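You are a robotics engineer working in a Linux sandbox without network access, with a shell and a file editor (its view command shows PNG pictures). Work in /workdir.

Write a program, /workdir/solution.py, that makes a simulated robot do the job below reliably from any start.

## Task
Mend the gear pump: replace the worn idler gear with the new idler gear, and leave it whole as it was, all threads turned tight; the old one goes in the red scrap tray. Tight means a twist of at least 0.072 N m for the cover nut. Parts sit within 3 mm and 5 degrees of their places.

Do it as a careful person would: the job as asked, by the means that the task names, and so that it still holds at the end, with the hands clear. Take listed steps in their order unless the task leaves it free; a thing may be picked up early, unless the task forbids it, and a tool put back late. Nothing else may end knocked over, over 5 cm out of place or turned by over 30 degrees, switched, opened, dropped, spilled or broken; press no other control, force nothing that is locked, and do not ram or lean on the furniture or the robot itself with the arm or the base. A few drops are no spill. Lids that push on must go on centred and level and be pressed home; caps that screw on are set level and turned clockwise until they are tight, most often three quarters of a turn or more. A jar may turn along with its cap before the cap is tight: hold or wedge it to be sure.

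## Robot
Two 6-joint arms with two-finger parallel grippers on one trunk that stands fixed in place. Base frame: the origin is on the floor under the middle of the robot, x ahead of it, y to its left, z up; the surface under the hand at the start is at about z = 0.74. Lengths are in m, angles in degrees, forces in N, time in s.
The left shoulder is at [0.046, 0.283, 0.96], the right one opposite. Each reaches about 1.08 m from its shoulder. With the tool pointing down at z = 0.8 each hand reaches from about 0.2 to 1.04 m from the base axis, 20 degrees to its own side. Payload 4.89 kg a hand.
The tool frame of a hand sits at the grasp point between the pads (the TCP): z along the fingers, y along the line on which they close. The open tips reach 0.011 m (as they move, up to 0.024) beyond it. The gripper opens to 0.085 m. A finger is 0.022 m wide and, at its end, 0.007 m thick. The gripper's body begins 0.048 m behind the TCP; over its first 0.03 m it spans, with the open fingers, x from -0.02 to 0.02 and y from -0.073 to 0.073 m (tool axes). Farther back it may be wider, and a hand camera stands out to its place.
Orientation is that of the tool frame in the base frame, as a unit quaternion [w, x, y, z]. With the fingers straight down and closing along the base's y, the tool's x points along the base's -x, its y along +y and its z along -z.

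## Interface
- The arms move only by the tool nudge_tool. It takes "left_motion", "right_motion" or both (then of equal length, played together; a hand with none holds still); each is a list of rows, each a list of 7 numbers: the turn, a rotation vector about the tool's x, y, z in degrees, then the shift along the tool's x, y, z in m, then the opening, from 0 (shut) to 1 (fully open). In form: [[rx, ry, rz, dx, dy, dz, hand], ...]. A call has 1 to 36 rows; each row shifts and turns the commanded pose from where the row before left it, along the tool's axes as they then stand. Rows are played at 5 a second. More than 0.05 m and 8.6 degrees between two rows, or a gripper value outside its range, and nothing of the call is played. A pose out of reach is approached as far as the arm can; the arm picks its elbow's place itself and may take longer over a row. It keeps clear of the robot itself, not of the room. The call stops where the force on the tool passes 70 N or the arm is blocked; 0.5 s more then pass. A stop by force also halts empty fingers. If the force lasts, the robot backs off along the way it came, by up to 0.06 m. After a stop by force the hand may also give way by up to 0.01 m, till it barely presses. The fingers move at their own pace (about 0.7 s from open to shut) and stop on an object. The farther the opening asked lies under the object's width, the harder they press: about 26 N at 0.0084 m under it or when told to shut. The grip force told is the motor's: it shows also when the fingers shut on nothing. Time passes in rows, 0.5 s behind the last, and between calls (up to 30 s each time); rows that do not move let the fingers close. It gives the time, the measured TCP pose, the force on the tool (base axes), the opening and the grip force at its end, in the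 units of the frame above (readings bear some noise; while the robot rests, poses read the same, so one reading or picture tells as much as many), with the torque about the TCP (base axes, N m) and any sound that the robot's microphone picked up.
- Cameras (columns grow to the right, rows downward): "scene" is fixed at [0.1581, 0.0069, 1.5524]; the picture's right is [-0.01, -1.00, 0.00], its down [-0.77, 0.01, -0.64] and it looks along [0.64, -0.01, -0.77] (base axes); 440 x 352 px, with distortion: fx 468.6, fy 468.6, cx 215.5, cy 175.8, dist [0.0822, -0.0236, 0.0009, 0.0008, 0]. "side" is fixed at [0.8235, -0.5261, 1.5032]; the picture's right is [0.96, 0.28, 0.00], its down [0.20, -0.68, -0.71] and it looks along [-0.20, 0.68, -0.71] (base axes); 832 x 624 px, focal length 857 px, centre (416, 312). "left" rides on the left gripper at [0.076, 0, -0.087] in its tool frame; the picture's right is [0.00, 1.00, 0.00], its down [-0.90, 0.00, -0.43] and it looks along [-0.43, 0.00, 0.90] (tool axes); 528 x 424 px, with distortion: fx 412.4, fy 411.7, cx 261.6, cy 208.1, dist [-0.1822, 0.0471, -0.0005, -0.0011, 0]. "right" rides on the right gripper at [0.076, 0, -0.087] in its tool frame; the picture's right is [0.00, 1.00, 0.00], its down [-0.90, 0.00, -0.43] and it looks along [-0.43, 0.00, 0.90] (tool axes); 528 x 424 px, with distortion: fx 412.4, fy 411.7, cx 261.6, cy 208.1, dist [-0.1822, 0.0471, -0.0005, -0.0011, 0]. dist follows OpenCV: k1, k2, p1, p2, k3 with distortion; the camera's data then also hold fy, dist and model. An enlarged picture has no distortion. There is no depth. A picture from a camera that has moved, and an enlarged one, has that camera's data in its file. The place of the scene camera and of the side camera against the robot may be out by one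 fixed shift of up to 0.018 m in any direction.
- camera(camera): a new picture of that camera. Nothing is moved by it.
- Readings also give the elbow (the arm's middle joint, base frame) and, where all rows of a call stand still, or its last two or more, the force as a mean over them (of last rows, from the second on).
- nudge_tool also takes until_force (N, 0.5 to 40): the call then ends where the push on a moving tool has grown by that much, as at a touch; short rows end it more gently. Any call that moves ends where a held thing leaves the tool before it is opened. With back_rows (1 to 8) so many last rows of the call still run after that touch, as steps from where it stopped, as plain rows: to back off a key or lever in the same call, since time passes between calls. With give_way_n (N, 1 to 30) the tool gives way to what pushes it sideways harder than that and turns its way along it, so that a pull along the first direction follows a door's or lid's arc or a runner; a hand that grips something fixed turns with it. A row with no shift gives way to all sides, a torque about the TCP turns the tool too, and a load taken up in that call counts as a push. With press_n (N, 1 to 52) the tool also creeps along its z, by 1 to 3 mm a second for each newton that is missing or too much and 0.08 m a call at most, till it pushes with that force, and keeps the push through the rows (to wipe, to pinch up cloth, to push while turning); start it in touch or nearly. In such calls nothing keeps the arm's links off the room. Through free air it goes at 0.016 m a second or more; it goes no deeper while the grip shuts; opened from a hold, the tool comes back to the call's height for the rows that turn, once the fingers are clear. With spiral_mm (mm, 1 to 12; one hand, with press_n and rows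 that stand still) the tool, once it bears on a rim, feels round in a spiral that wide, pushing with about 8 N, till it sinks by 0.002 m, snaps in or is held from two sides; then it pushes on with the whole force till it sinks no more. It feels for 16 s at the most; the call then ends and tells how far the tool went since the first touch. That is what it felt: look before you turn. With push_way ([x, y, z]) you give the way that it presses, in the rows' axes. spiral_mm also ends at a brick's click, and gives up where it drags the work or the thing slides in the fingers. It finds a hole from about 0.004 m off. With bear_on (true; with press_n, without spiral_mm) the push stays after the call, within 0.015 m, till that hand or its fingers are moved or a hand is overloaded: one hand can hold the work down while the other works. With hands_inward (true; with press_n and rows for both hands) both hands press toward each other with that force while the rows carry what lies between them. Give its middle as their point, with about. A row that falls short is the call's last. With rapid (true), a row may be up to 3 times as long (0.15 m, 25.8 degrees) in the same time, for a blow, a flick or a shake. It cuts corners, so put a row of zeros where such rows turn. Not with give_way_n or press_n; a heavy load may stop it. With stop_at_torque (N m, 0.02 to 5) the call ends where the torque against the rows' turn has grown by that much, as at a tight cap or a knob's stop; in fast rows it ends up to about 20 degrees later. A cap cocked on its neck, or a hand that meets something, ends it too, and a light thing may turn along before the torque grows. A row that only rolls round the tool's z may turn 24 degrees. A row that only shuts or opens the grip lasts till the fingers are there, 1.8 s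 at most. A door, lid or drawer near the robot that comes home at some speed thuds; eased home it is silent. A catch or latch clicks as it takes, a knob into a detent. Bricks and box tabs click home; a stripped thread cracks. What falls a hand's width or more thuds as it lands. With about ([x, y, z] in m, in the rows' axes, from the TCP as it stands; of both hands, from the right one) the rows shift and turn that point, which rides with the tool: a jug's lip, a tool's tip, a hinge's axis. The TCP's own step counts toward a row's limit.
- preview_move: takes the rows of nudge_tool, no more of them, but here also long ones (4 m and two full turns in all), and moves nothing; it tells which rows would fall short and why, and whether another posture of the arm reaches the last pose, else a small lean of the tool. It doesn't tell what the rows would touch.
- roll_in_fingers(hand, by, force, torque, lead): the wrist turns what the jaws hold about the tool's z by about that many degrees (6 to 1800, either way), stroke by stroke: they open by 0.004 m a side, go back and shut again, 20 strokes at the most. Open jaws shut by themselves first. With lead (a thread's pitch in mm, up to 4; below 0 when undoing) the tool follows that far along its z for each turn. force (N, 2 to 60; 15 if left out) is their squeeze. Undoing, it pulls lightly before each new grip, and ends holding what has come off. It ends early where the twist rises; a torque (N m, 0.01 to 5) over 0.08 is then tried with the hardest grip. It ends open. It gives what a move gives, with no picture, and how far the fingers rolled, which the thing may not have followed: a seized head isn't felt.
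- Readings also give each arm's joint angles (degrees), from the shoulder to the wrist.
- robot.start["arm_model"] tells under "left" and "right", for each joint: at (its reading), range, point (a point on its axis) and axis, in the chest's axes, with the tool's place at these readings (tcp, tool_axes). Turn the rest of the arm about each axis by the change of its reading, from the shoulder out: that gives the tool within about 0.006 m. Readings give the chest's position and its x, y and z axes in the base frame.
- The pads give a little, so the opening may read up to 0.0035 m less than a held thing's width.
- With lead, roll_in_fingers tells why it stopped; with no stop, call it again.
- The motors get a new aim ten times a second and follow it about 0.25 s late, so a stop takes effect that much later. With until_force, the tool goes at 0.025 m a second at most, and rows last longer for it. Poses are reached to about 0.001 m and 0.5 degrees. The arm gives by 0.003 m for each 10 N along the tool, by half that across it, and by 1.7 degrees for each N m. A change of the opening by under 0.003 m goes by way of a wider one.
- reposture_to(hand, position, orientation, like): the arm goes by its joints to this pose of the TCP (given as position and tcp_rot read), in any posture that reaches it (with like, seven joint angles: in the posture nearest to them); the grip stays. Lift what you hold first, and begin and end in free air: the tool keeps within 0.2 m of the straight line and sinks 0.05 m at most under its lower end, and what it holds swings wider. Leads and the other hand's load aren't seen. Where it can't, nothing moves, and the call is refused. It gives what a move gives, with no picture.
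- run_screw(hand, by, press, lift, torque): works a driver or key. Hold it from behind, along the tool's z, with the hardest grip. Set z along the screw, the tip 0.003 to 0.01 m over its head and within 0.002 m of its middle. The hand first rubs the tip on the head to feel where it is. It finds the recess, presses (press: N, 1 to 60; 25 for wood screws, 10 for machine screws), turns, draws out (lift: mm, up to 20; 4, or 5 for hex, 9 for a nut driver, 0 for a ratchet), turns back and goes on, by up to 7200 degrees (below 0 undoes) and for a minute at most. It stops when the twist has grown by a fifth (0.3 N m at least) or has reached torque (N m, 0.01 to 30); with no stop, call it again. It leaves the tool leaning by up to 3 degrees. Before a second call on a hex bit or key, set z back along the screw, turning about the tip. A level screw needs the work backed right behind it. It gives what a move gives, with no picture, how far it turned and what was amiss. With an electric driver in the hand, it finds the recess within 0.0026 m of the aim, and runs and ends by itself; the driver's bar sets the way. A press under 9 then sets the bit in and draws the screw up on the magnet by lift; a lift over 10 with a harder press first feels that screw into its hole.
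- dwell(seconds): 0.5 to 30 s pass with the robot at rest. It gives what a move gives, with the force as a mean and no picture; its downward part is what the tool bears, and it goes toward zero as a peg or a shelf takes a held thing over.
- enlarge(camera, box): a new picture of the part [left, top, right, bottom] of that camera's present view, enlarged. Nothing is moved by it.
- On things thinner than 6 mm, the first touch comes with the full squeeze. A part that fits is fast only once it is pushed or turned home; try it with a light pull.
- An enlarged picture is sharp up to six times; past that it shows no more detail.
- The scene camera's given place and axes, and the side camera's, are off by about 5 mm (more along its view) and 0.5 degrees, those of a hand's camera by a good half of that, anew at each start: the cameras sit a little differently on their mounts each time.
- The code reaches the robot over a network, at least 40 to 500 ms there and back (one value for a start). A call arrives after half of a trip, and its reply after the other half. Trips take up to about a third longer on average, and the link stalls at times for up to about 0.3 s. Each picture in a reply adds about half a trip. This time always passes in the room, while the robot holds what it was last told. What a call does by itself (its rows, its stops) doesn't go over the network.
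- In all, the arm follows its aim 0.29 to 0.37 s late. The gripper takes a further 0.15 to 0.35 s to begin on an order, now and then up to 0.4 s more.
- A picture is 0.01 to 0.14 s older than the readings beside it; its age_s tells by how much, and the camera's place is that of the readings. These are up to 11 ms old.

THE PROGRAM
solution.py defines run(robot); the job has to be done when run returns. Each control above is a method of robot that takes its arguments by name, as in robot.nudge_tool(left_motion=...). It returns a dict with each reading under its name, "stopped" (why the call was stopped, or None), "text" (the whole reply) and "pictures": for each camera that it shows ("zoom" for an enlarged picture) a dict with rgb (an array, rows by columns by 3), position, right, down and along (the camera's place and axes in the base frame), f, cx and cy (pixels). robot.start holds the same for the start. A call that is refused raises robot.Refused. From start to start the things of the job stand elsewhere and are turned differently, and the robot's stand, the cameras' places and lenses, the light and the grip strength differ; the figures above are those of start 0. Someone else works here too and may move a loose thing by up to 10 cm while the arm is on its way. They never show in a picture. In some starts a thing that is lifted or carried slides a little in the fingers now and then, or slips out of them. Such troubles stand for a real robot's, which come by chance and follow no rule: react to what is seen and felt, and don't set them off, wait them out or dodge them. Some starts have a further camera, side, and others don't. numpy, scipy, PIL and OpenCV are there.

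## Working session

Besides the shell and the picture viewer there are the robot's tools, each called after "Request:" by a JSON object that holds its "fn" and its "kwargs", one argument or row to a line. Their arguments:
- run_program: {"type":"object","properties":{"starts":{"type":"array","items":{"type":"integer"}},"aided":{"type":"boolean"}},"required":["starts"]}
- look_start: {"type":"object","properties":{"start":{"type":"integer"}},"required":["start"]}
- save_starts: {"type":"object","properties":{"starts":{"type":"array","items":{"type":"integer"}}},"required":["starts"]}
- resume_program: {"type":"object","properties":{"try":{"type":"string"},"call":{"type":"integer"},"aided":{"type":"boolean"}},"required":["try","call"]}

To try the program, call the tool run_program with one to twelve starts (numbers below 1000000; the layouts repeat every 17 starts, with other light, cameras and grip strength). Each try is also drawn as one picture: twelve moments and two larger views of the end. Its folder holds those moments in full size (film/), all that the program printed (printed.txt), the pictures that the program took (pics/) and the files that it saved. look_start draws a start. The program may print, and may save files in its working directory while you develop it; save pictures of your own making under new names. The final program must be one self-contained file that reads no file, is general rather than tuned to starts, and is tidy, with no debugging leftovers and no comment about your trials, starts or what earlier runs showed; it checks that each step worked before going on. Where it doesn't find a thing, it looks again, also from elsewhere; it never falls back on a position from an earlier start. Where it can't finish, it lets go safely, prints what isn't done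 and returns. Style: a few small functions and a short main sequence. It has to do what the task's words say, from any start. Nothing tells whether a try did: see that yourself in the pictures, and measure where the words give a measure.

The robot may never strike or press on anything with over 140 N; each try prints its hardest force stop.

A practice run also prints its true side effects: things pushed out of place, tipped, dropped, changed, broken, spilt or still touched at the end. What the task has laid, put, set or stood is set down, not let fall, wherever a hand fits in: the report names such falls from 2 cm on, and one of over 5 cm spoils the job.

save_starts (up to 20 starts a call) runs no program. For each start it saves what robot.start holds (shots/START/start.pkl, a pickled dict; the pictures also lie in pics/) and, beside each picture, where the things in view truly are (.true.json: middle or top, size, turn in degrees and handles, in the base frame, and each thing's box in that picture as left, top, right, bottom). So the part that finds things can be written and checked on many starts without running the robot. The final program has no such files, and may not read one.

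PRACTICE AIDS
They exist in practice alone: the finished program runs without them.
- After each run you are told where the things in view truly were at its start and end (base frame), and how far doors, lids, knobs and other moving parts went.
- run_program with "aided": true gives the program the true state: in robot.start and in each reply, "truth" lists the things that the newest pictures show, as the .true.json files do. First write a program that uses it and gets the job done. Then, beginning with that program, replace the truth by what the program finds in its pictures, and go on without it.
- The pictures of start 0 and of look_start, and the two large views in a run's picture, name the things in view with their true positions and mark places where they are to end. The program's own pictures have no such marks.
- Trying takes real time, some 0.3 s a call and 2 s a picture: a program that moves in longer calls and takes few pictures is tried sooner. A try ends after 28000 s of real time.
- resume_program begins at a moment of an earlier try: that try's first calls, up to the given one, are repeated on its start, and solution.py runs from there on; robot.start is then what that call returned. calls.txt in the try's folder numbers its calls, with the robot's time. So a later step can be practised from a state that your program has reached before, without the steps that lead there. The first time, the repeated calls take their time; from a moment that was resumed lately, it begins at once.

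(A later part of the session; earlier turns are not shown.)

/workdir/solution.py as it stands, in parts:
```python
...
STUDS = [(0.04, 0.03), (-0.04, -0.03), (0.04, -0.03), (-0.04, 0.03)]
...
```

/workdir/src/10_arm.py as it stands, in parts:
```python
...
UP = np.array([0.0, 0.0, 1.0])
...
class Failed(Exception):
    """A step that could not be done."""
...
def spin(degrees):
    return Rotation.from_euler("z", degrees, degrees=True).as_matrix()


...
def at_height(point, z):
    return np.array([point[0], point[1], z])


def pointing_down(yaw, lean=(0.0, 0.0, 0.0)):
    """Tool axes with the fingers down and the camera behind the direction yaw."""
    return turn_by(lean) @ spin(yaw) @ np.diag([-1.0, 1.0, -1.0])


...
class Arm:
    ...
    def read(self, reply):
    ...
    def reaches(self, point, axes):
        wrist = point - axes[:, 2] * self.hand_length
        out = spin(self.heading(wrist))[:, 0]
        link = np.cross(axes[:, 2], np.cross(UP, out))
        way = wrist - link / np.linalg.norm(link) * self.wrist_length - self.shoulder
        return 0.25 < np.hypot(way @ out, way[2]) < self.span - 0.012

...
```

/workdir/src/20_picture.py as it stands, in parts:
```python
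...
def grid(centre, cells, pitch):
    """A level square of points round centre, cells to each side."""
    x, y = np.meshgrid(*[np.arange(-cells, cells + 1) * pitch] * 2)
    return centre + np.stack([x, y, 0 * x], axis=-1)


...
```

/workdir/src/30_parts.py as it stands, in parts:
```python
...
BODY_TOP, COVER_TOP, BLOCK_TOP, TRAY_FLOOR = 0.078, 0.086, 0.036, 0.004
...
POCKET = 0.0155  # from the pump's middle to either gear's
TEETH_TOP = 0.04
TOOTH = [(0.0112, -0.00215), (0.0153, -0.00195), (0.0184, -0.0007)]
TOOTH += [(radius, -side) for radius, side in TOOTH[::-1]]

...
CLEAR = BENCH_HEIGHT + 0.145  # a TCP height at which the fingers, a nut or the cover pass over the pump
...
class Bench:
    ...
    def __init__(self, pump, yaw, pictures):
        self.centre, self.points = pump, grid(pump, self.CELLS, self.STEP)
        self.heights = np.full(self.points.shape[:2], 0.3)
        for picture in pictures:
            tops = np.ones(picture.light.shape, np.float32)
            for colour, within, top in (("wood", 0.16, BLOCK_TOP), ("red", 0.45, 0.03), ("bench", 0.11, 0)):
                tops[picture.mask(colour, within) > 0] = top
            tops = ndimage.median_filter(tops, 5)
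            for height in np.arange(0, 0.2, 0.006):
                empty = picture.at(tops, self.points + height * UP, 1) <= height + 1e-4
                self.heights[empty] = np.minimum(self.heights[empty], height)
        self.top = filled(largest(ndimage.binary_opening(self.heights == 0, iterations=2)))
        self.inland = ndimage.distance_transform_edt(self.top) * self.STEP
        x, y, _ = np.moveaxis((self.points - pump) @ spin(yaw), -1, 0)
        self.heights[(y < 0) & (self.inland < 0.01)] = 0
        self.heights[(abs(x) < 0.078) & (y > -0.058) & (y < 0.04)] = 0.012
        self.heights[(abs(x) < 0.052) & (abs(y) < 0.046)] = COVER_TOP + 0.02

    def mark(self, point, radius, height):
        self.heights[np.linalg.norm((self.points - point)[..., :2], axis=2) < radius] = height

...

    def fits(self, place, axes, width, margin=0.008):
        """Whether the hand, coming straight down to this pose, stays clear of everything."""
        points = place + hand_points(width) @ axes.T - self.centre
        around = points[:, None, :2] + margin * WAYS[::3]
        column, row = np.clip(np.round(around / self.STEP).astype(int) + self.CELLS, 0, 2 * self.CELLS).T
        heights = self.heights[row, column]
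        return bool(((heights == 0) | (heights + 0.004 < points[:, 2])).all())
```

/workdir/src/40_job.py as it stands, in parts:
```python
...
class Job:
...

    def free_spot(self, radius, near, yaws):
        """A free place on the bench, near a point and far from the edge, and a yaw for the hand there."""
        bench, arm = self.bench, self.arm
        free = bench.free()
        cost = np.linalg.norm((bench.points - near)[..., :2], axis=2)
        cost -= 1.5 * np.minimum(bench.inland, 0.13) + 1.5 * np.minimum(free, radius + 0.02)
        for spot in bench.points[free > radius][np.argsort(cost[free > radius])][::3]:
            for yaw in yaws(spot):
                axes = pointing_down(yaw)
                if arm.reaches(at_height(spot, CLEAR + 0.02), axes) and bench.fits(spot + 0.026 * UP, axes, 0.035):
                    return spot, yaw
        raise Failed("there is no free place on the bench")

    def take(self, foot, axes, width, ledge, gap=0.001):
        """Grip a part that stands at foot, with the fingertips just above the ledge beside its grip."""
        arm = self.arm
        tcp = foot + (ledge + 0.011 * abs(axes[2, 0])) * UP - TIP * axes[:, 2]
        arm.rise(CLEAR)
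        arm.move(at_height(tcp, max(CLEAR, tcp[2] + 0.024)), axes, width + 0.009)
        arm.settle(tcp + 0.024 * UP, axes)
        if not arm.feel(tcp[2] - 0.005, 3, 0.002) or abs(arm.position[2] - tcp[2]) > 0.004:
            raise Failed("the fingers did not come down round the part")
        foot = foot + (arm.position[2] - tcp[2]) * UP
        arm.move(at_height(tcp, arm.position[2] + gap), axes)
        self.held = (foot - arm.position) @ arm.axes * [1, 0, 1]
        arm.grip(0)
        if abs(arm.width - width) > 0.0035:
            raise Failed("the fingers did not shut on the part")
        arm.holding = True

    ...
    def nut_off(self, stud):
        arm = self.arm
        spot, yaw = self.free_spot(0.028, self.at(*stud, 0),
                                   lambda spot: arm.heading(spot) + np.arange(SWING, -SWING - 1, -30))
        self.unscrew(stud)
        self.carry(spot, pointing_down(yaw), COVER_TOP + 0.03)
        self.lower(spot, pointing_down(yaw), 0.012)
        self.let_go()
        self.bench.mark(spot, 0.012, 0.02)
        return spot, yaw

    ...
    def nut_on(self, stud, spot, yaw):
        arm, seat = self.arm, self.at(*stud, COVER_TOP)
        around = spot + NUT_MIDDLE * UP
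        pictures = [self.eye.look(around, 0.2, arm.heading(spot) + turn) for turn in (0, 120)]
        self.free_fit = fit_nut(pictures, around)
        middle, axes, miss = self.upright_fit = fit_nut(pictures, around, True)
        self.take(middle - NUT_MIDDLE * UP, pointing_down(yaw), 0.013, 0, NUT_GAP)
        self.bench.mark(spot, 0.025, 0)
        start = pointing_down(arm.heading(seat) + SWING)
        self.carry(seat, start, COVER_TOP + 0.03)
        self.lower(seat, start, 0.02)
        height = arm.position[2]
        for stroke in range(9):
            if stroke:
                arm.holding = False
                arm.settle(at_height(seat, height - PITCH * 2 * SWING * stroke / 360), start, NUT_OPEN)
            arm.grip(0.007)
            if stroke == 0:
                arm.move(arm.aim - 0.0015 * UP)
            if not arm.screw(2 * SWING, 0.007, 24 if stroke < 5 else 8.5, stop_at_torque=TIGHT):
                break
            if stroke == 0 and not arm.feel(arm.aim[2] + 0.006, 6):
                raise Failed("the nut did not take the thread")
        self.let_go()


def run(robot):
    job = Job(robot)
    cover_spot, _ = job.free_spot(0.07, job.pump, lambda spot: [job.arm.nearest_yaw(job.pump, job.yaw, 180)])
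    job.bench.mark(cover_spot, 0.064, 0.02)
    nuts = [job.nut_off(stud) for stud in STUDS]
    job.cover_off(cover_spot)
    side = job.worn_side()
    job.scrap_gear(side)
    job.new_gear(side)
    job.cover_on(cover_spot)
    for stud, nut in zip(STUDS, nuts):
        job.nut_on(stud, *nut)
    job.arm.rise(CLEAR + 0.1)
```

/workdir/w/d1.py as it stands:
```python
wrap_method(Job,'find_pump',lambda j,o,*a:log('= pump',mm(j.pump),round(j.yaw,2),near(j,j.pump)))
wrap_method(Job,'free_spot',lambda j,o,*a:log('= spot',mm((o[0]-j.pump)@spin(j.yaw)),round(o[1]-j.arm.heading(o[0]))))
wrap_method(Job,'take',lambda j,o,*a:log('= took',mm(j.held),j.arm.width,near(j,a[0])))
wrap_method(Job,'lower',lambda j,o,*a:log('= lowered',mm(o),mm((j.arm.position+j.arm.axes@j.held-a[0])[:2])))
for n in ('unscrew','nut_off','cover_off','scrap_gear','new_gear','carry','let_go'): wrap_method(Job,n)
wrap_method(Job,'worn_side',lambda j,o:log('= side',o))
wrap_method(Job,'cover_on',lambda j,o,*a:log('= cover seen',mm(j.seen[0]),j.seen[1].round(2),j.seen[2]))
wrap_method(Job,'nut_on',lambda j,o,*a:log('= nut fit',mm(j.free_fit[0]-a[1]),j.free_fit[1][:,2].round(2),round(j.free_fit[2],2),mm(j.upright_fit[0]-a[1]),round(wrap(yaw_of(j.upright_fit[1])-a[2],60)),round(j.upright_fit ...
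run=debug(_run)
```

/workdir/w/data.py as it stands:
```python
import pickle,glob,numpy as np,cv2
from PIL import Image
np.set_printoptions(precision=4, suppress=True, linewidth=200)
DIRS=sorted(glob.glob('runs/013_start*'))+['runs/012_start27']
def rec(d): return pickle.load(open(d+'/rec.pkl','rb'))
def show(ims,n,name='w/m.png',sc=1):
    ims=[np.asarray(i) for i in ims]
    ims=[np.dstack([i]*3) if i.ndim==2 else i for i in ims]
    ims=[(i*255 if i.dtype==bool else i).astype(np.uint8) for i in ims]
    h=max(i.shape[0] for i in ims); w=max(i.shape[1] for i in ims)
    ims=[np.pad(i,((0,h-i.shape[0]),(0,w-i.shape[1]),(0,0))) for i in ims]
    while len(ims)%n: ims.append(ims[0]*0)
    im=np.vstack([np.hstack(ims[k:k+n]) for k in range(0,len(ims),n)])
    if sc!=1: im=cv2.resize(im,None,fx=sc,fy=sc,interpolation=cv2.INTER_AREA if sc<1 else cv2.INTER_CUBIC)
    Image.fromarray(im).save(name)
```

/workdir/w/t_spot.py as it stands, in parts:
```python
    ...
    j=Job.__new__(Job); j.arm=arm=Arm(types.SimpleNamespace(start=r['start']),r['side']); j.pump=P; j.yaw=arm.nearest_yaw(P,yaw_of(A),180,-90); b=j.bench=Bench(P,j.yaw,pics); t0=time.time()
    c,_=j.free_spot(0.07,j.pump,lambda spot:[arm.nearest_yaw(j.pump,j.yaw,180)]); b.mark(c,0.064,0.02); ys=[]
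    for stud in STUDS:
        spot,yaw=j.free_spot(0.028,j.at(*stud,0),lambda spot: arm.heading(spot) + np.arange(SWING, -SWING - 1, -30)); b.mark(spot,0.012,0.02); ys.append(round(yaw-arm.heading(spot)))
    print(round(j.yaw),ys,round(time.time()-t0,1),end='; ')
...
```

View /workdir/w/m.png

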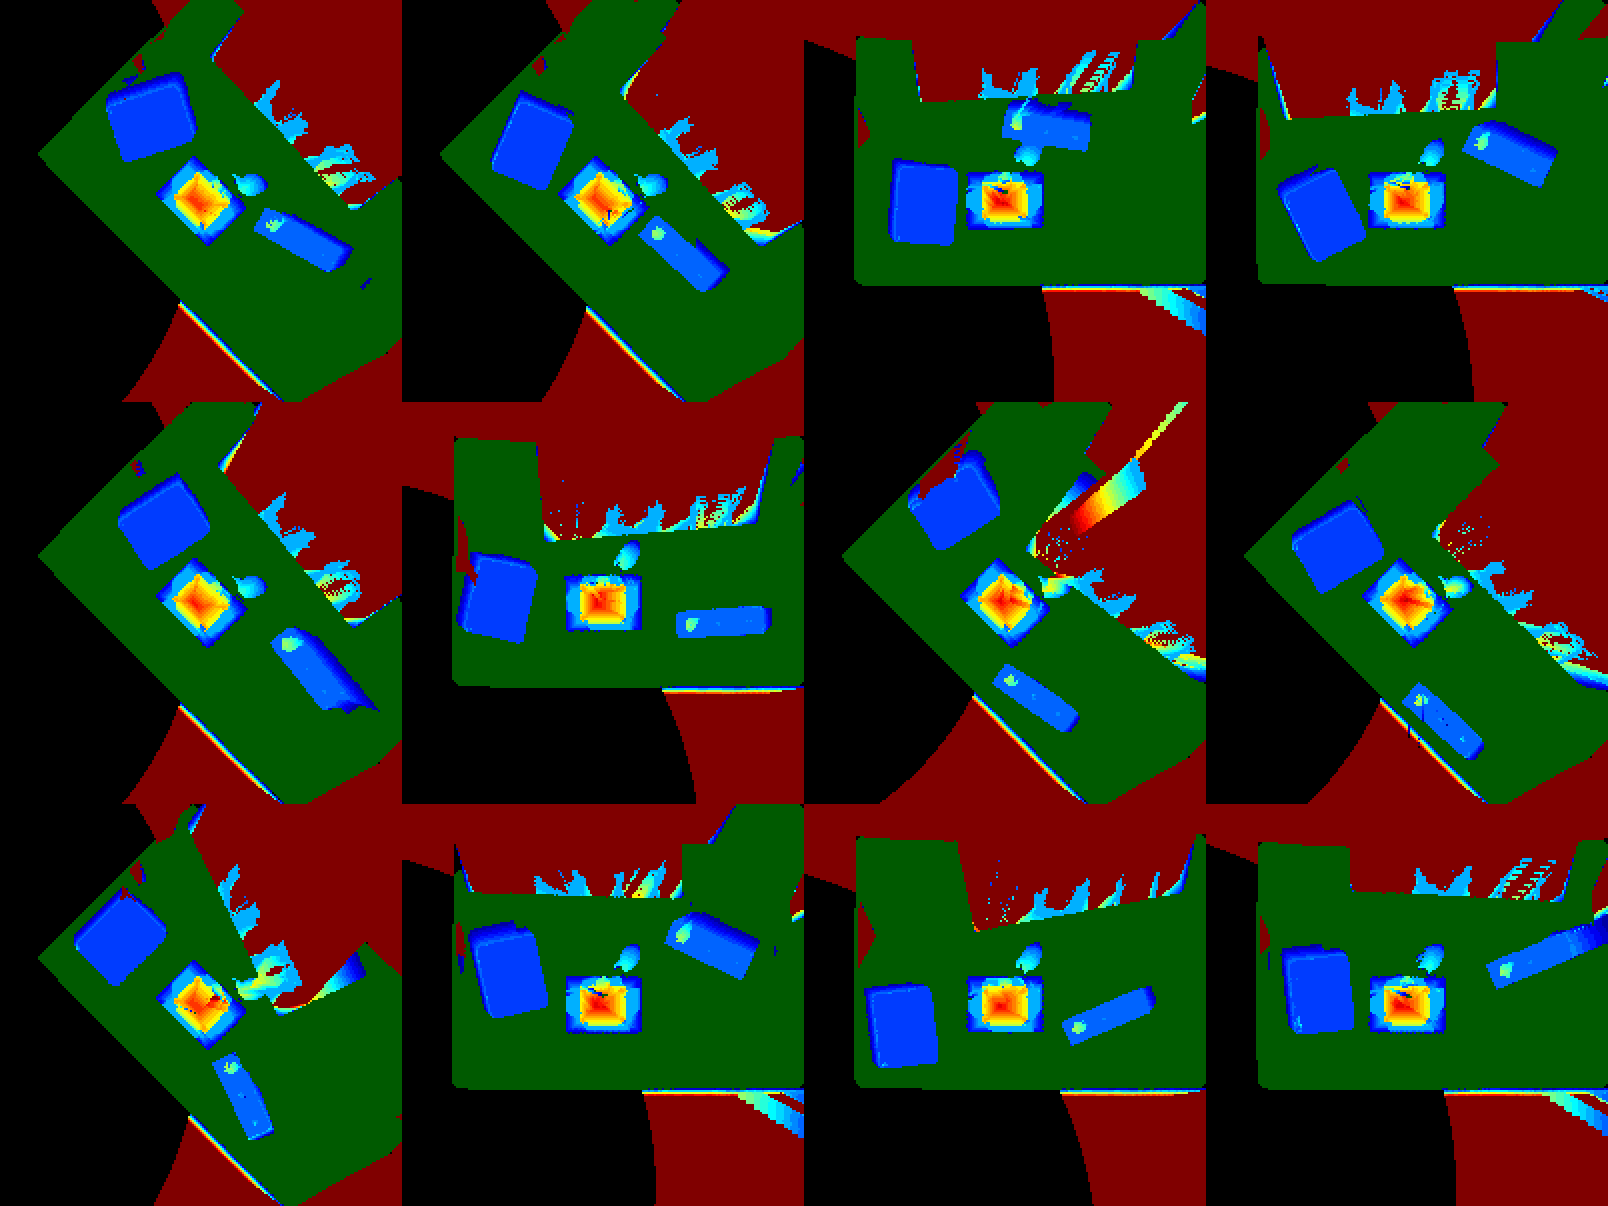

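```bash
cd /workdir && python3 - <<'EOF'
s=open('src/30_parts.py').read()
old=s[s.index('    def mark('):s.index('    def fits(')]
new='''    def patch(self, point, size):
        """The cells of a rectangle round a point, set square to the pump."""
        return (abs((self.points - point) @ self.axes)[..., :2] <= np.divide(size, 2)).all(axis=2)

    def mark(self, point, size, height):
        self.heights[self.patch(point, size)] = height

    def room(self, size):
        """For each cell, how far a part of this size would stand from the next thing or the bench's edge."""
        free = ndimage.distance_transform_edt((self.heights == 0) & self.top) * self.STEP
        middle = slice(self.CELLS - 17, self.CELLS + 18)
        return ndimage.minimum_filter(free, footprint=self.patch(self.centre, size)[middle, middle])

'''
s=s.replace(old,new)
old=s[s.index('        x, y, _ = np.moveaxis((self.points - pump)'):s.index('    def patch(')]
new='''        self.heights[((self.points - pump) @ self.axes[:, 1] < 0) & (self.inland < 0.01)] = 0
        self.mark(pump - 0.009 * self.axes[:, 1], (0.156, 0.098), 0.012)
        self.mark(pump, (0.104, 0.092), COVER_TOP + 0.02)

'''
s=s.replace(old,new)
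s=s.replace("self.centre, self.points = pump, grid(pump, self.CELLS, self.STEP)","self.centre, self.axes, self.points = pump, spin(yaw), grid(pump, self.CELLS, self.STEP)")
s=s.replace("TEETH_TOP = 0.04\n","TEETH_TOP = 0.04\nCOVER_SIZE, NUT_SIZE = (0.1, 0.08), (0.02, 0.02)\n")
open('src/30_parts.py','w').write(s)
s=open('src/40_job.py').read()
old=s[s.index('    def free_spot('):s.index('    def take(')]
new='''    def free_spot(self, size, near, yaws):
        """A free place on the bench, near a point and far from the edge, and a yaw for the hand there."""
        bench, arm = self.bench, self.arm
        room = bench.room(size)
        cost = np.linalg.norm((bench.points - near)[..., :2], axis=2)
        cost -= 1.5 * np.minimum(bench.inland, 0.13) + 3 * np.minimum(room, 0.03)
        for spot in bench.points[room > 0.006][np.argsort(cost[room > 0.006])][::3]:
            for yaw in yaws(spot):
                axes = pointing_down(yaw)
                if bench.fits(spot + 0.026 * UP, axes, 0.035) and arm.reaches(at_height(spot, CLEAR + 0.02), axes):
                    return spot, yaw
        raise Failed("there is no free place on the bench")

'''
s=s.replace(old,new)
s=s.replace("self.free_spot(0.028,","self.free_spot(NUT_SIZE,").replace("mark(spot, 0.012, 0.02)","mark(spot, NUT_SIZE, 0.02)").replace("mark(spot, 0.025, 0)","mark(spot, NUT_SIZE, 0)").replace("free_spot(0.07,","free_spot(COVER_SIZE,").replace("mark(cover_spot, 0.064, 0.02)","mark(cover_spot, COVER_SIZE, 0.02)")
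open('src/40_job.py','w').write(s)
EOF
sed -i 's/free_spot(0.07,/free_spot(COVER_SIZE,/; s/mark(c,0.064/mark(c,COVER_SIZE/; s/free_spot(0.028,/free_spot(NUT_SIZE,/; s/mark(spot,0.012/mark(spot,NUT_SIZE/' w/t_spot.py; python3 w/t_spot.py
```

```text
-45 [-30, -60, 60, -120] 0.1; -45 [-120, -60, 30, -120] 0.2; 0 [60, -60, 120, -60] 0.1; 0 [-150, 150, 90, -60] 0.2; -45 [150, 0, 120, -30] 0.1; 0 [150, -30, 90, -30] 0.1; -45 [30, -60, 60, -60] 0.1; -45 [-150, 0, 60, 0] 0.2; -45 [60, -60, 30, -60] 0.2; 0 [150, 30, 150, 150] 0.1; 0 [150, -30, 150, -30] 0.2; 0 [150, -90, 150, 120] 0.1; 
```

View /workdir/w/m.png

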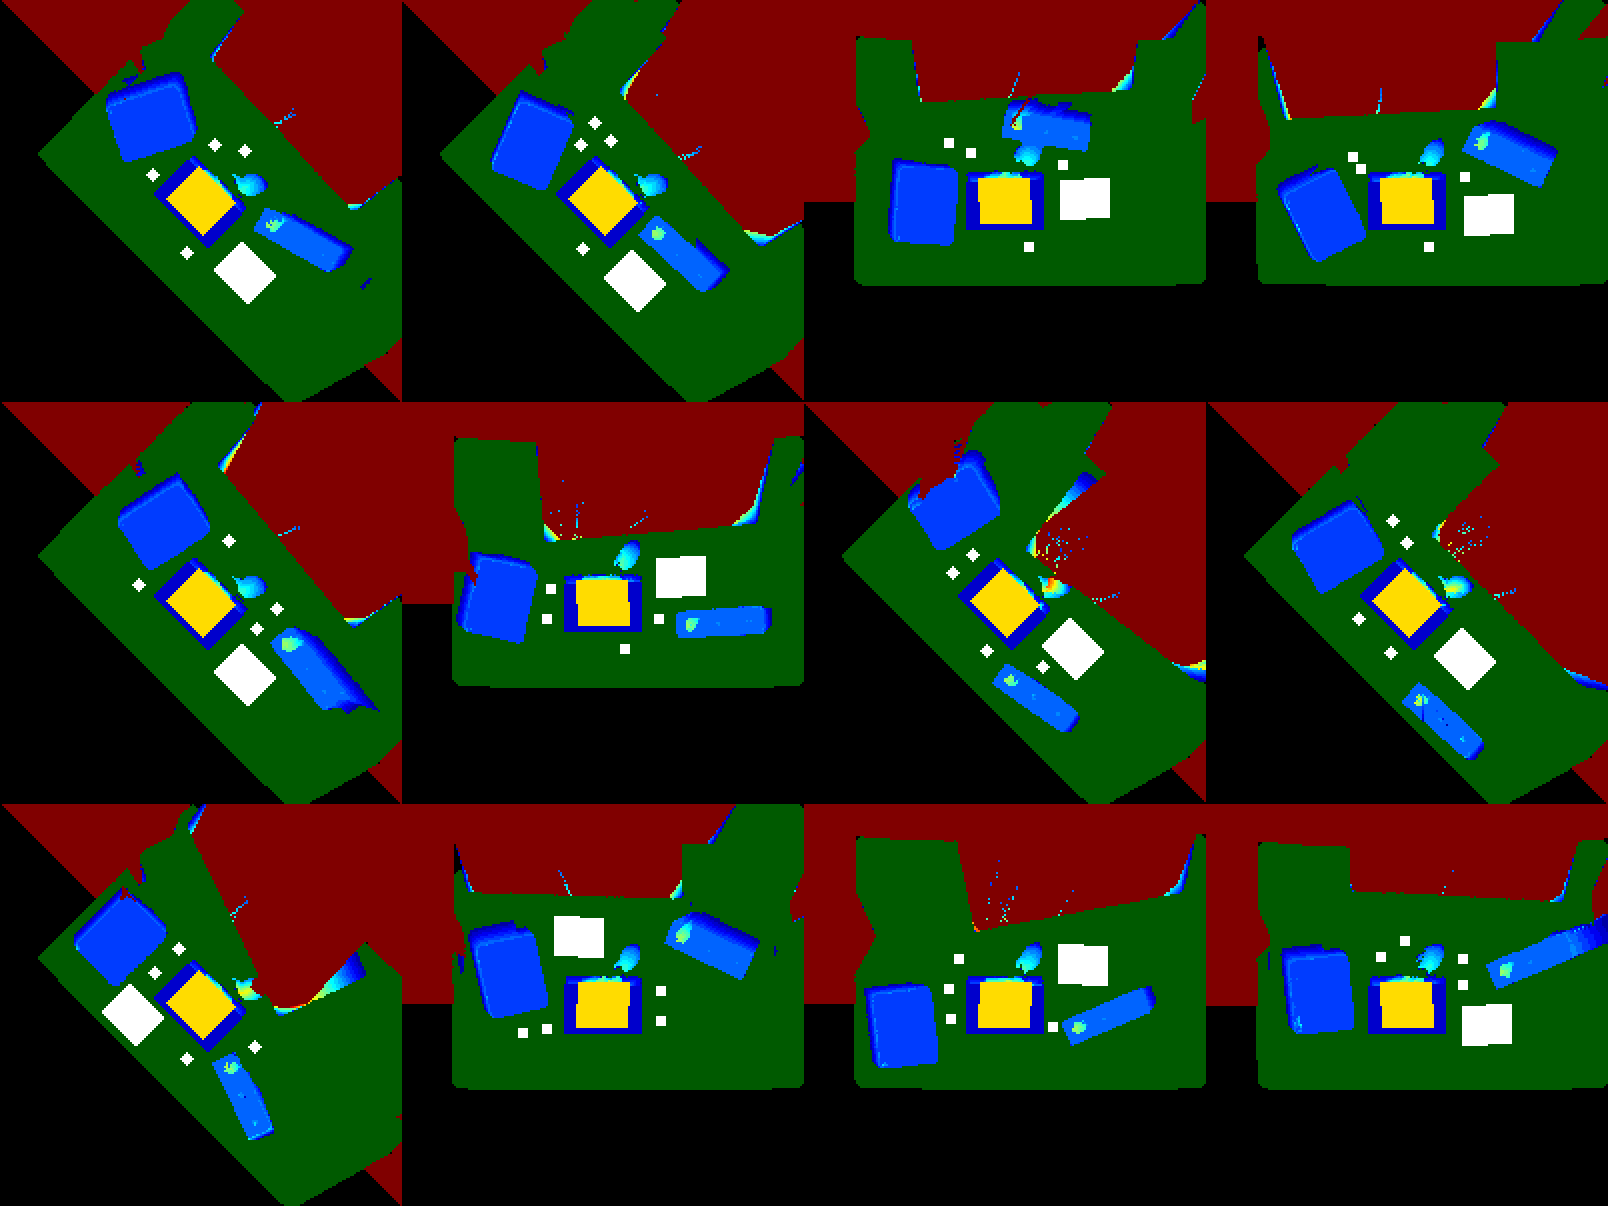

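```bash
cd /workdir && python3 - <<'EOF'
s=open('src/40_job.py').read()
s=s.replace("self.free_spot(NUT_SIZE,","self.free_spot(np.multiply(NUT_SIZE, 1.8),")
s=s.replace("for stud, nut in zip(STUDS, nuts):","for stud, nut in list(zip(STUDS, nuts))[::-1]:")
open('src/40_job.py','w').write(s)
EOF
cat src/*.py w/dbg.py w/d1.py > solution.py
```

```text
(no output)
```

Request:
{"fn": "run_program", "kwargs": {
  "starts": [0,2,6,8,10,17,20,24,25,28,29,32],
  "aided": true
}}

```text
start 0: the program ran to its end; ended at 645 s after 292 calls; force stops 0; side effects: none; picture: runs/014_start0/film.png
truly, at the start (base frame, m): new idler gear middle [0.834, -0.089, 0.79], turned -29.0 degrees; pump cover middle [0.694, -0.041, 0.827], turned -45.0 degrees; cover nut middle [0.645, -0.034, 0.836], turned -45.0 degrees; cover nut middle [0.687, 0.009, 0.836], turned -45.0 degrees; cover nut middle [0.701, -0.09, 0.836], turned -45.0 degrees; cover nut middle [0.744, -0.048, 0.836], turned -45.0 degrees; scrap top [0.593, 0.113, 0.744], turned -72.0 degrees; red scrap tray middle [0.593, 0.113, 0.755], turned -72.0 degrees; gear block middle [0.886, -0.118, 0.758], turned -29.0 degrees; leaflet middle [0.925, 0.156, 0.873], turned -47.0 degrees
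truly, at the end (base frame, m): new idler gear middle [0.705, -0.052, 0.804], turned -25.0 degrees; pump cover middle [0.694, -0.04, 0.827], turned -45.0 degrees; cover nut middle [0.588, 0.006, 0.75], turned 58.0 degrees; cover nut middle [0.772, 0.097, 0.75], turned -3.0 degrees; cover nut middle [0.65, -0.14, 0.75], turned 133.0 degrees; cover nut middle [0.777, 0.06, 0.75], turned 85.0 degrees; worn idler gear middle [0.593, 0.114, 0.77], turned -28.0 degrees; scrap top [0.593, 0.113, 0.744], turned -72.0 degrees; red scrap tray middle [0.593, 0.113, 0.755], turned -72.0 degrees; leaflet middle [0.925, 0.156, 0.873], turned -47.0 degrees; gear block middle [0.886, -0.118, 0.758], turned -29.0 degrees
~~~~~~^^^^^^^^^^^^
  File "solution.py", line 809, in new
    out=old(self,*a,**k)
  File "solution.py", line 746, in nut_on
    self.take(middle - NUT_MIDDLE * UP, pointing_down(yaw), 0.013, 0, NUT_GAP)
    ~~~~~~~~~^^^^^^^^^^^^^^^^^^^^^^^^^^^^^^^^^^^^^^^^^^^^^^^^^^^^^^^^^^^^^^^^^
  File "solution.py", line 809, in new
    out=old(self,*a,**k)
  File "solution.py", line 616, in take
    raise Failed("the fingers did not shut on the part")
<run_path>.Failed: the fingers did not shut on the part

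ended at 644.8 s, calls 292

start 2: the program ran to its end; ended at 224 s after 92 calls; force stops 0; side effects: gp nut is still touched; picture: runs/014_start2/film.png
truly, at the start (base frame, m): new idler gear middle [0.643, 0.511, 0.79], turned -10.0 degrees; pump cover middle [0.62, 0.362, 0.827], turned 0.0 degrees; cover nut middle [0.58, 0.332, 0.836], turned 0.0 degrees; cover nut middle [0.58, 0.392, 0.836], turned 0.0 degrees; cover nut middle [0.66, 0.332, 0.836], turned 0.0 degrees; cover nut middle [0.66, 0.392, 0.836], turned 0.0 degrees; scrap top [0.463, 0.351, 0.744], turned -4.0 degrees; red scrap tray middle [0.463, 0.351, 0.755], turned -4.0 degrees; leaflet middle [0.655, 0.666, 0.873], turned 4.0 degrees; gear block middle [0.702, 0.5, 0.758], turned -10.0 degrees
truly, at the end (base frame, m): new idler gear middle [0.643, 0.511, 0.79], turned -10.0 degrees; pump cover middle [0.62, 0.362, 0.827], turned 0.0 degrees; cover nut middle [0.556, 0.457, 0.75], turned 109.0 degrees; cover nut middle [0.58, 0.392, 0.836], turned 0.0 degrees; cover nut middle [0.66, 0.332, 0.836], turned 0.0 degrees; cover nut middle [0.74, 0.413, 0.75], turned -49.0 degrees; scrap top [0.463, 0.351, 0.744], turned -4.0 degrees; red scrap tray middle [0.463, 0.351, 0.755], turned -4.0 degrees; gear block middle [0.702, 0.5, 0.758], turned -10.0 degrees; leaflet middle [0.655, 0.666, 0.873], turned 4.0 degrees
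lution.py", line 167, in settle
    self.move(point - axes @ tip, axes, width)
    ~~~~~~~~~^^^^^^^^^^^^^^^^^^^^^^^^^^^^^^^^^
  File "solution.py", line 157, in move
    if not self.play(self.open_to(width) + self.rows_to(point, axes, step) + self.still(2)):
           ~~~~~~~~~^^^^^^^^^^^^^^^^^^^^^^^^^^^^^^^^^^^^^^^^^^^^^^^^^^^^^^^^^^^^^^^^^^^^^^^
  File "solution.py", line 121, in play
    raise Dropped("a part slipped out of the fingers")
<run_path>.Dropped: a part slipped out of the fingers

ended at 224.1 s, calls 92

start 6: the program ran to its end; ended at 1110 s after 486 calls; force stops 0; side effects: none; picture: runs/014_start6/film.png
truly, at the start (base frame, m): new idler gear middle [0.633, -0.266, 0.79], turned -35.0 degrees; pump cover middle [0.624, -0.112, 0.827], turned -45.0 degrees; cover nut middle [0.574, -0.105, 0.836], turned -45.0 degrees; cover nut middle [0.617, -0.062, 0.836], turned -45.0 degrees; cover nut middle [0.631, -0.161, 0.836], turned -45.0 degrees; cover nut middle [0.673, -0.119, 0.836], turned -45.0 degrees; scrap top [0.523, 0.076, 0.744], turned -57.0 degrees; red scrap tray middle [0.523, 0.076, 0.755], turned -57.0 degrees; gear block middle [0.682, -0.3, 0.758], turned -35.0 degrees
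truly, at the end (base frame, m): new idler gear middle [0.635, -0.123, 0.804], turned -27.0 degrees; pump cover middle [0.624, -0.112, 0.827], turned -45.0 degrees; cover nut middle [0.574, -0.105, 0.836], turned -152.0 degrees; cover nut middle [0.617, -0.062, 0.836], turned -150.0 degrees; cover nut middle [0.631, -0.161, 0.837], turned 137.0 degrees; cover nut middle [0.673, -0.119, 0.836], turned -156.0 degrees; worn idler gear middle [0.524, 0.076, 0.77], turned -27.0 degrees; scrap top [0.523, 0.076, 0.744], turned -57.0 degrees; leaflet middle [0.888, -0.057, 0.873], turned -37.0 degrees; gear block middle [0.682, -0.3, 0.758], turned -35.0 degrees; red scrap tray middle [0.523, 0.076, 0.755], turned -57.0 degrees
ended at 1109.5 s, calls 486

start 8: the program ran to its end; ended at 1042 s after 463 calls; force stops 0; side effects: none; picture: runs/014_start8/film.png
truly, at the start (base frame, m): new idler gear middle [0.822, -0.097, 0.79], turned -64.0 degrees; pump cover middle [0.765, 0.03, 0.827], turned -45.0 degrees; cover nut middle [0.716, 0.037, 0.836], turned -45.0 degrees; cover nut middle [0.758, 0.079, 0.836], turned -45.0 degrees; cover nut middle [0.772, -0.02, 0.836], turned -45.0 degrees; cover nut middle [0.815, 0.023, 0.836], turned -45.0 degrees; scrap top [0.606, 0.157, 0.744], turned -45.0 degrees; red scrap tray middle [0.606, 0.157, 0.755], turned -45.0 degrees; gear block middle [0.848, -0.151, 0.758], turned -64.0 degrees
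truly, at the end (base frame, m): new idler gear middle [0.776, 0.019, 0.804], turned -63.0 degrees; pump cover middle [0.765, 0.03, 0.827], turned -46.0 degrees; cover nut middle [0.716, 0.037, 0.836], turned -147.0 degrees; cover nut middle [0.758, 0.079, 0.836], turned -146.0 degrees; cover nut middle [0.772, -0.02, 0.836], turned -152.0 degrees; cover nut middle [0.815, 0.023, 0.836], turned -151.0 degrees; worn idler gear middle [0.606, 0.158, 0.77], turned -27.0 degrees; scrap top [0.606, 0.157, 0.744], turned -45.0 degrees; leaflet middle [0.914, 0.237, 0.873], turned -64.0 degrees; gear block middle [0.848, -0.151, 0.758], turned -64.0 degrees; red scrap tray middle [0.606, 0.157, 0.755], turned -45.0 degrees
ended at 1041.5 s, calls 463

start 10: the program ran to its end; ended at 592 s after 286 calls; force stops 0; side effects: gp cover is still touched; picture: runs/014_start10/film.png
truly, at the start (base frame, m): new idler gear middle [0.922, -0.076, 0.79], turned -72.0 degrees; pump cover middle [0.694, -0.041, 0.827], turned -45.0 degrees; cover nut middle [0.645, -0.034, 0.836], turned -45.0 degrees; cover nut middle [0.687, 0.008, 0.836], turned -45.0 degrees; cover nut middle [0.701, -0.091, 0.836], turned -45.0 degrees; cover nut middle [0.744, -0.048, 0.836], turned -45.0 degrees; scrap top [0.633, 0.133, 0.744], turned -36.0 degrees; red scrap tray middle [0.633, 0.133, 0.755], turned -36.0 degrees; leaflet middle [0.898, 0.188, 0.873], turned -47.0 degrees
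truly, at the end (base frame, m): new idler gear middle [0.706, -0.052, 0.804], turned -59.0 degrees; pump cover middle [0.695, -0.042, 0.827], turned -45.0 degrees; cover nut middle [0.577, 0.018, 0.75], turned 89.0 degrees; cover nut middle [0.787, 0.06, 0.75], turned 84.0 degrees; cover nut middle [0.727, 0.073, 0.75], turned -3.0 degrees; cover nut middle [0.838, -0.064, 0.75], turned -104.0 degrees; worn idler gear middle [0.632, 0.139, 0.77], turned -31.0 degrees; scrap top [0.633, 0.133, 0.744], turned -36.0 degrees; red scrap tray middle [0.633, 0.133, 0.755], turned -36.0 degrees; gear block middle [0.94, -0.133, 0.758], turned -73.0 degrees; leaflet middle [0.898, 0.188, 0.873], turned -47.0 degrees
try: main(robot)
         ~~~~^^^^^^^
  File "solution.py", line 775, in run
    job.cover_on(cover_spot)
    ~~~~~~~~~~~~^^^^^^^^^^^^
  File "solution.py", line 809, in new
    out=old(self,*a,**k)
  File "solution.py", line 736, in cover_on
    short = self.lower(seat, axes, 0.03, 10)
  File "solution.py", line 809, in new
    out=old(self,*a,**k)
  File "solution.py", line 632, in lower
    raise Failed("the part found nothing to bear on")
<run_path>.Failed: the part found nothing to bear on

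ended at 592.3 s, calls 286

start 17: the program ran to its end; ended at 973 s after 416 calls; force stops 0; side effects: none; picture: runs/014_start17/film.png
truly, at the start (base frame, m): new idler gear middle [0.834, -0.089, 0.79], turned -29.0 degrees; pump cover middle [0.694, -0.041, 0.827], turned -45.0 degrees; cover nut middle [0.645, -0.034, 0.836], turned -45.0 degrees; cover nut middle [0.687, 0.009, 0.836], turned -45.0 degrees; cover nut middle [0.701, -0.09, 0.836], turned -45.0 degrees; cover nut middle [0.744, -0.048, 0.836], turned -45.0 degrees; scrap top [0.593, 0.113, 0.744], turned -72.0 degrees; red scrap tray middle [0.593, 0.113, 0.755], turned -72.0 degrees; leaflet middle [0.925, 0.156, 0.873], turned -47.0 degrees
truly, at the end (base frame, m): new idler gear middle [0.706, -0.052, 0.804], turned -28.0 degrees; pump cover middle [0.694, -0.041, 0.827], turned -46.0 degrees; cover nut middle [0.645, -0.034, 0.836], turned -149.0 degrees; cover nut middle [0.687, 0.009, 0.836], turned -149.0 degrees; cover nut middle [0.701, -0.09, 0.836], turned -155.0 degrees; cover nut middle [0.744, -0.048, 0.836], turned -154.0 degrees; worn idler gear middle [0.592, 0.114, 0.77], turned -27.0 degrees; scrap top [0.593, 0.113, 0.744], turned -72.0 degrees; gear block middle [0.886, -0.118, 0.758], turned -29.0 degrees; leaflet middle [0.925, 0.156, 0.873], turned -47.0 degrees; red scrap tray middle [0.593, 0.113, 0.755], turned -72.0 degrees
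ended at 973.1 s, calls 416

start 20: the program ran to its end; ended at 363 s after 168 calls; force stops 0; side effects: gp cover is still touched; picture: runs/014_start20/film.png
truly, at the start (base frame, m): new idler gear middle [0.715, 0.524, 0.79], turned -25.0 degrees; pump cover middle [0.57, 0.412, 0.827], turned 0.0 degrees; cover nut middle [0.53, 0.382, 0.836], turned 0.0 degrees; cover nut middle [0.53, 0.442, 0.836], turned 0.0 degrees; cover nut middle [0.61, 0.382, 0.836], turned 0.0 degrees; cover nut middle [0.61, 0.442, 0.836], turned 0.0 degrees; scrap top [0.409, 0.381, 0.744], turned 27.0 degrees; red scrap tray middle [0.409, 0.381, 0.755], turned 27.0 degrees; leaflet middle [0.532, 0.681, 0.873], turned 3.0 degrees
truly, at the end (base frame, m): new idler gear middle [0.715, 0.524, 0.79], turned -25.0 degrees; pump cover middle [0.57, 0.412, 0.827], turned 0.0 degrees; cover nut middle [0.463, 0.497, 0.75], turned -30.0 degrees; cover nut middle [0.53, 0.442, 0.836], turned 0.0 degrees; cover nut middle [0.607, 0.311, 0.75], turned -118.0 degrees; cover nut middle [0.691, 0.46, 0.75], turned 15.0 degrees; scrap top [0.409, 0.381, 0.744], turned 27.0 degrees; red scrap tray middle [0.409, 0.381, 0.755], turned 27.0 degrees; leaflet middle [0.532, 0.681, 0.873], turned 3.0 degrees; gear block middle [0.769, 0.499, 0.758], turned -25.0 degrees
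self.unscrew(stud)
    ~~~~~~~~~~~~^^^^^^
  File "solution.py", line 809, in new
    out=old(self,*a,**k)
  File "solution.py", line 644, in unscrew
    self.take(seat, pointing_down(yaw), 0.013, 0, NUT_GAP)
    ~~~~~~~~~^^^^^^^^^^^^^^^^^^^^^^^^^^^^^^^^^^^^^^^^^^^^^
  File "solution.py", line 809, in new
    out=old(self,*a,**k)
  File "solution.py", line 610, in take
    raise Failed("the fingers did not come down round the part")
<run_path>.Failed: the fingers did not come down round the part

ended at 363.2 s, calls 168

start 24: the program ran to its end; ended at 1038 s after 471 calls; force stops 0; side effects: none; picture: runs/014_start24/film.png
truly, at the start (base frame, m): new idler gear middle [0.685, -0.27, 0.79], turned -42.0 degrees; pump cover middle [0.659, -0.076, 0.827], turned -45.0 degrees; cover nut middle [0.61, -0.069, 0.836], turned -45.0 degrees; cover nut middle [0.652, -0.027, 0.836], turned -45.0 degrees; cover nut middle [0.666, -0.126, 0.836], turned -45.0 degrees; cover nut middle [0.709, -0.083, 0.836], turned -45.0 degrees; scrap top [0.521, 0.028, 0.744], turned -59.0 degrees; gear block middle [0.73, -0.31, 0.758], turned -42.0 degrees; red scrap tray middle [0.521, 0.028, 0.755], turned -59.0 degrees
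truly, at the end (base frame, m): new idler gear middle [0.67, -0.087, 0.804], turned -27.0 degrees; pump cover middle [0.659, -0.076, 0.827], turned -46.0 degrees; cover nut middle [0.61, -0.069, 0.836], turned 157.0 degrees; cover nut middle [0.652, -0.027, 0.836], turned -149.0 degrees; cover nut middle [0.666, -0.126, 0.836], turned -149.0 degrees; cover nut middle [0.709, -0.083, 0.836], turned -154.0 degrees; worn idler gear middle [0.52, 0.029, 0.77], turned -28.0 degrees; scrap top [0.521, 0.028, 0.744], turned -59.0 degrees; leaflet middle [0.92, -0.019, 0.873], turned -45.0 degrees; red scrap tray middle [0.521, 0.028, 0.755], turned -59.0 degrees; gear block middle [0.73, -0.31, 0.758], turned -42.0 degrees
ended at 1037.5 s, calls 471

start 25: the program ran to its end; ended at 1112 s after 449 calls; force stops 0; side effects: none; picture: runs/014_start25/film.png
truly, at the start (base frame, m): new idler gear middle [0.822, -0.097, 0.79], turned -64.0 degrees; pump cover middle [0.765, 0.03, 0.827], turned -45.0 degrees; cover nut middle [0.716, 0.037, 0.836], turned -45.0 degrees; cover nut middle [0.758, 0.079, 0.836], turned -45.0 degrees; cover nut middle [0.772, -0.02, 0.836], turned -45.0 degrees; cover nut middle [0.815, 0.023, 0.836], turned -45.0 degrees; scrap top [0.606, 0.157, 0.744], turned -45.0 degrees; red scrap tray middle [0.606, 0.157, 0.755], turned -45.0 degrees; gear block middle [0.848, -0.151, 0.758], turned -64.0 degrees; leaflet middle [0.914, 0.236, 0.873], turned -64.0 degrees
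truly, at the end (base frame, m): new idler gear middle [0.776, 0.019, 0.804], turned -63.0 degrees; pump cover middle [0.766, 0.029, 0.827], turned -45.0 degrees; cover nut middle [0.716, 0.037, 0.836], turned -146.0 degrees; cover nut middle [0.758, 0.079, 0.836], turned -145.0 degrees; cover nut middle [0.772, -0.02, 0.836], turned -152.0 degrees; cover nut middle [0.815, 0.023, 0.836], turned -149.0 degrees; worn idler gear middle [0.607, 0.161, 0.77], turned -27.0 degrees; scrap top [0.606, 0.157, 0.744], turned -45.0 degrees; leaflet middle [0.914, 0.236, 0.873], turned -64.0 degrees; gear block middle [0.848, -0.151, 0.758], turned -64.0 degrees; red scrap tray middle [0.606, 0.157, 0.755], turned -45.0 degrees
ended at 1112.1 s, calls 449

start 28: the program ran to its end; ended at 1177 s after 477 calls; force stops 0; side effects: none; picture: runs/014_start28/film.png
truly, at the start (base frame, m): new idler gear middle [0.766, 0.464, 0.79], turned 23.0 degrees; pump cover middle [0.62, 0.512, 0.827], turned 0.0 degrees; cover nut middle [0.58, 0.482, 0.836], turned 0.0 degrees; cover nut middle [0.58, 0.542, 0.836], turned 0.0 degrees; cover nut middle [0.66, 0.482, 0.836], turned 0.0 degrees; cover nut middle [0.66, 0.542, 0.836], turned 0.0 degrees; scrap top [0.422, 0.465, 0.744], turned 6.0 degrees; red scrap tray middle [0.422, 0.465, 0.755], turned 6.0 degrees
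truly, at the end (base frame, m): new idler gear middle [0.636, 0.512, 0.804], turned 18.0 degrees; pump cover middle [0.621, 0.512, 0.827], turned 0.0 degrees; cover nut middle [0.58, 0.482, 0.836], turned -151.0 degrees; cover nut middle [0.58, 0.542, 0.836], turned -144.0 degrees; cover nut middle [0.66, 0.482, 0.836], turned -94.0 degrees; cover nut middle [0.66, 0.542, 0.836], turned -148.0 degrees; worn idler gear middle [0.422, 0.47, 0.77], turned 18.0 degrees; scrap top [0.422, 0.465, 0.744], turned 6.0 degrees; gear block middle [0.821, 0.488, 0.758], turned 23.0 degrees; leaflet middle [0.749, 0.79, 0.873], turned 11.0 degrees; red scrap tray middle [0.422, 0.465, 0.755], turned 6.0 degrees
ended at 1176.5 s, calls 477

start 29: the program ran to its end; ended at 636 s after 267 calls; force stops 0; side effects: none; picture: runs/014_start29/film.png
truly, at the start (base frame, m): new idler gear middle [0.812, 0.427, 0.79], turned 23.0 degrees; pump cover middle [0.62, 0.362, 0.827], turned 0.0 degrees; cover nut middle [0.58, 0.332, 0.836], turned 0.0 degrees; cover nut middle [0.58, 0.392, 0.836], turned 0.0 degrees; cover nut middle [0.66, 0.332, 0.836], turned 0.0 degrees; cover nut middle [0.66, 0.392, 0.836], turned 0.0 degrees; scrap top [0.45, 0.382, 0.744], turned 6.0 degrees; leaflet middle [0.724, 0.674, 0.873], turned -3.0 degrees; red scrap tray middle [0.45, 0.382, 0.755], turned 6.0 degrees
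truly, at the end (base frame, m): drive gear middle [0.604, 0.362, 0.795], turned 0.0 degrees; new idler gear middle [0.812, 0.427, 0.79], turned 23.0 degrees; pump cover middle [0.776, 0.316, 0.749], turned 0.0 degrees; cover nut middle [0.559, 0.464, 0.75], turned 80.0 degrees; cover nut middle [0.607, 0.503, 0.75], turned -67.0 degrees; cover nut middle [0.737, 0.454, 0.75], turned -46.0 degrees; cover nut middle [0.741, 0.402, 0.75], turned -51.0 degrees; worn idler gear middle [0.45, 0.387, 0.77], turned 17.0 degrees; scrap top [0.45, 0.382, 0.744], turned 6.0 degrees; red scrap tray middle [0.45, 0.382, 0.755], turned 6.0 degrees; gear block middle [0.867, 0.45, 0.758], turned 23.0 degrees; leaflet middle [0.724, 0.674, 0.873], turned -3.0 degrees
Traceback (most recent call last):
  File "solution.py", line 829, in run
    try: main(robot)
         ~~~~^^^^^^^
  File "solution.py", line 774, in run
    job.new_gear(side)
    ~~~~~~~~~~~~^^^^^^
  File "solution.py", line 809, in new
    out=old(self,*a,**k)
  File "solution.py", line 712, in new_gear
    foot, yaw = locate(self.eye.look(foot + TEETH_TOP * UP), GEAR, foot, 0.02, teeth)
    ^^^^^^^^^
TypeError: cannot unpack non-iterable NoneType object

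ended at 635.2 s, calls 267

start 32: the program ran to its end; ended at 282 s after 104 calls; force stops 0; side effects: gp cover is still touched; picture: runs/014_start32/film.png
truly, at the start (base frame, m): new idler gear middle [0.763, 0.402, 0.79], turned -17.0 degrees; pump cover middle [0.57, 0.412, 0.827], turned 0.0 degrees; cover nut middle [0.53, 0.382, 0.836], turned 0.0 degrees; cover nut middle [0.53, 0.442, 0.836], turned 0.0 degrees; cover nut middle [0.61, 0.382, 0.836], turned 0.0 degrees; cover nut middle [0.61, 0.442, 0.836], turned 0.0 degrees; scrap top [0.398, 0.412, 0.744], turned -9.0 degrees; red scrap tray middle [0.398, 0.412, 0.755], turned -9.0 degrees; leaflet middle [0.591, 0.646, 0.873], turned -3.0 degrees
truly, at the end (base frame, m): new idler gear middle [0.763, 0.402, 0.79], turned -17.0 degrees; pump cover middle [0.57, 0.412, 0.827], turned 0.0 degrees; cover nut middle [0.523, 0.31, 0.75], turned -117.0 degrees; cover nut middle [0.53, 0.442, 0.836], turned 0.0 degrees; cover nut middle [0.61, 0.382, 0.836], turned 0.0 degrees; cover nut middle [0.695, 0.444, 0.75], turned -46.0 degrees; scrap top [0.398, 0.412, 0.744], turned -9.0 degrees; gear block middle [0.82, 0.385, 0.758], turned -17.0 degrees; red scrap tray middle [0.398, 0.412, 0.755], turned -9.0 degrees; leaflet middle [0.591, 0.646, 0.873], turned -3.0 degrees
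self.unscrew(stud)
    ~~~~~~~~~~~~^^^^^^
  File "solution.py", line 809, in new
    out=old(self,*a,**k)
  File "solution.py", line 644, in unscrew
    self.take(seat, pointing_down(yaw), 0.013, 0, NUT_GAP)
    ~~~~~~~~~^^^^^^^^^^^^^^^^^^^^^^^^^^^^^^^^^^^^^^^^^^^^^
  File "solution.py", line 809, in new
    out=old(self,*a,**k)
  File "solution.py", line 610, in take
    raise Failed("the fingers did not come down round the part")
<run_path>.Failed: the fingers did not come down round the part

ended at 282.1 s, calls 104
```

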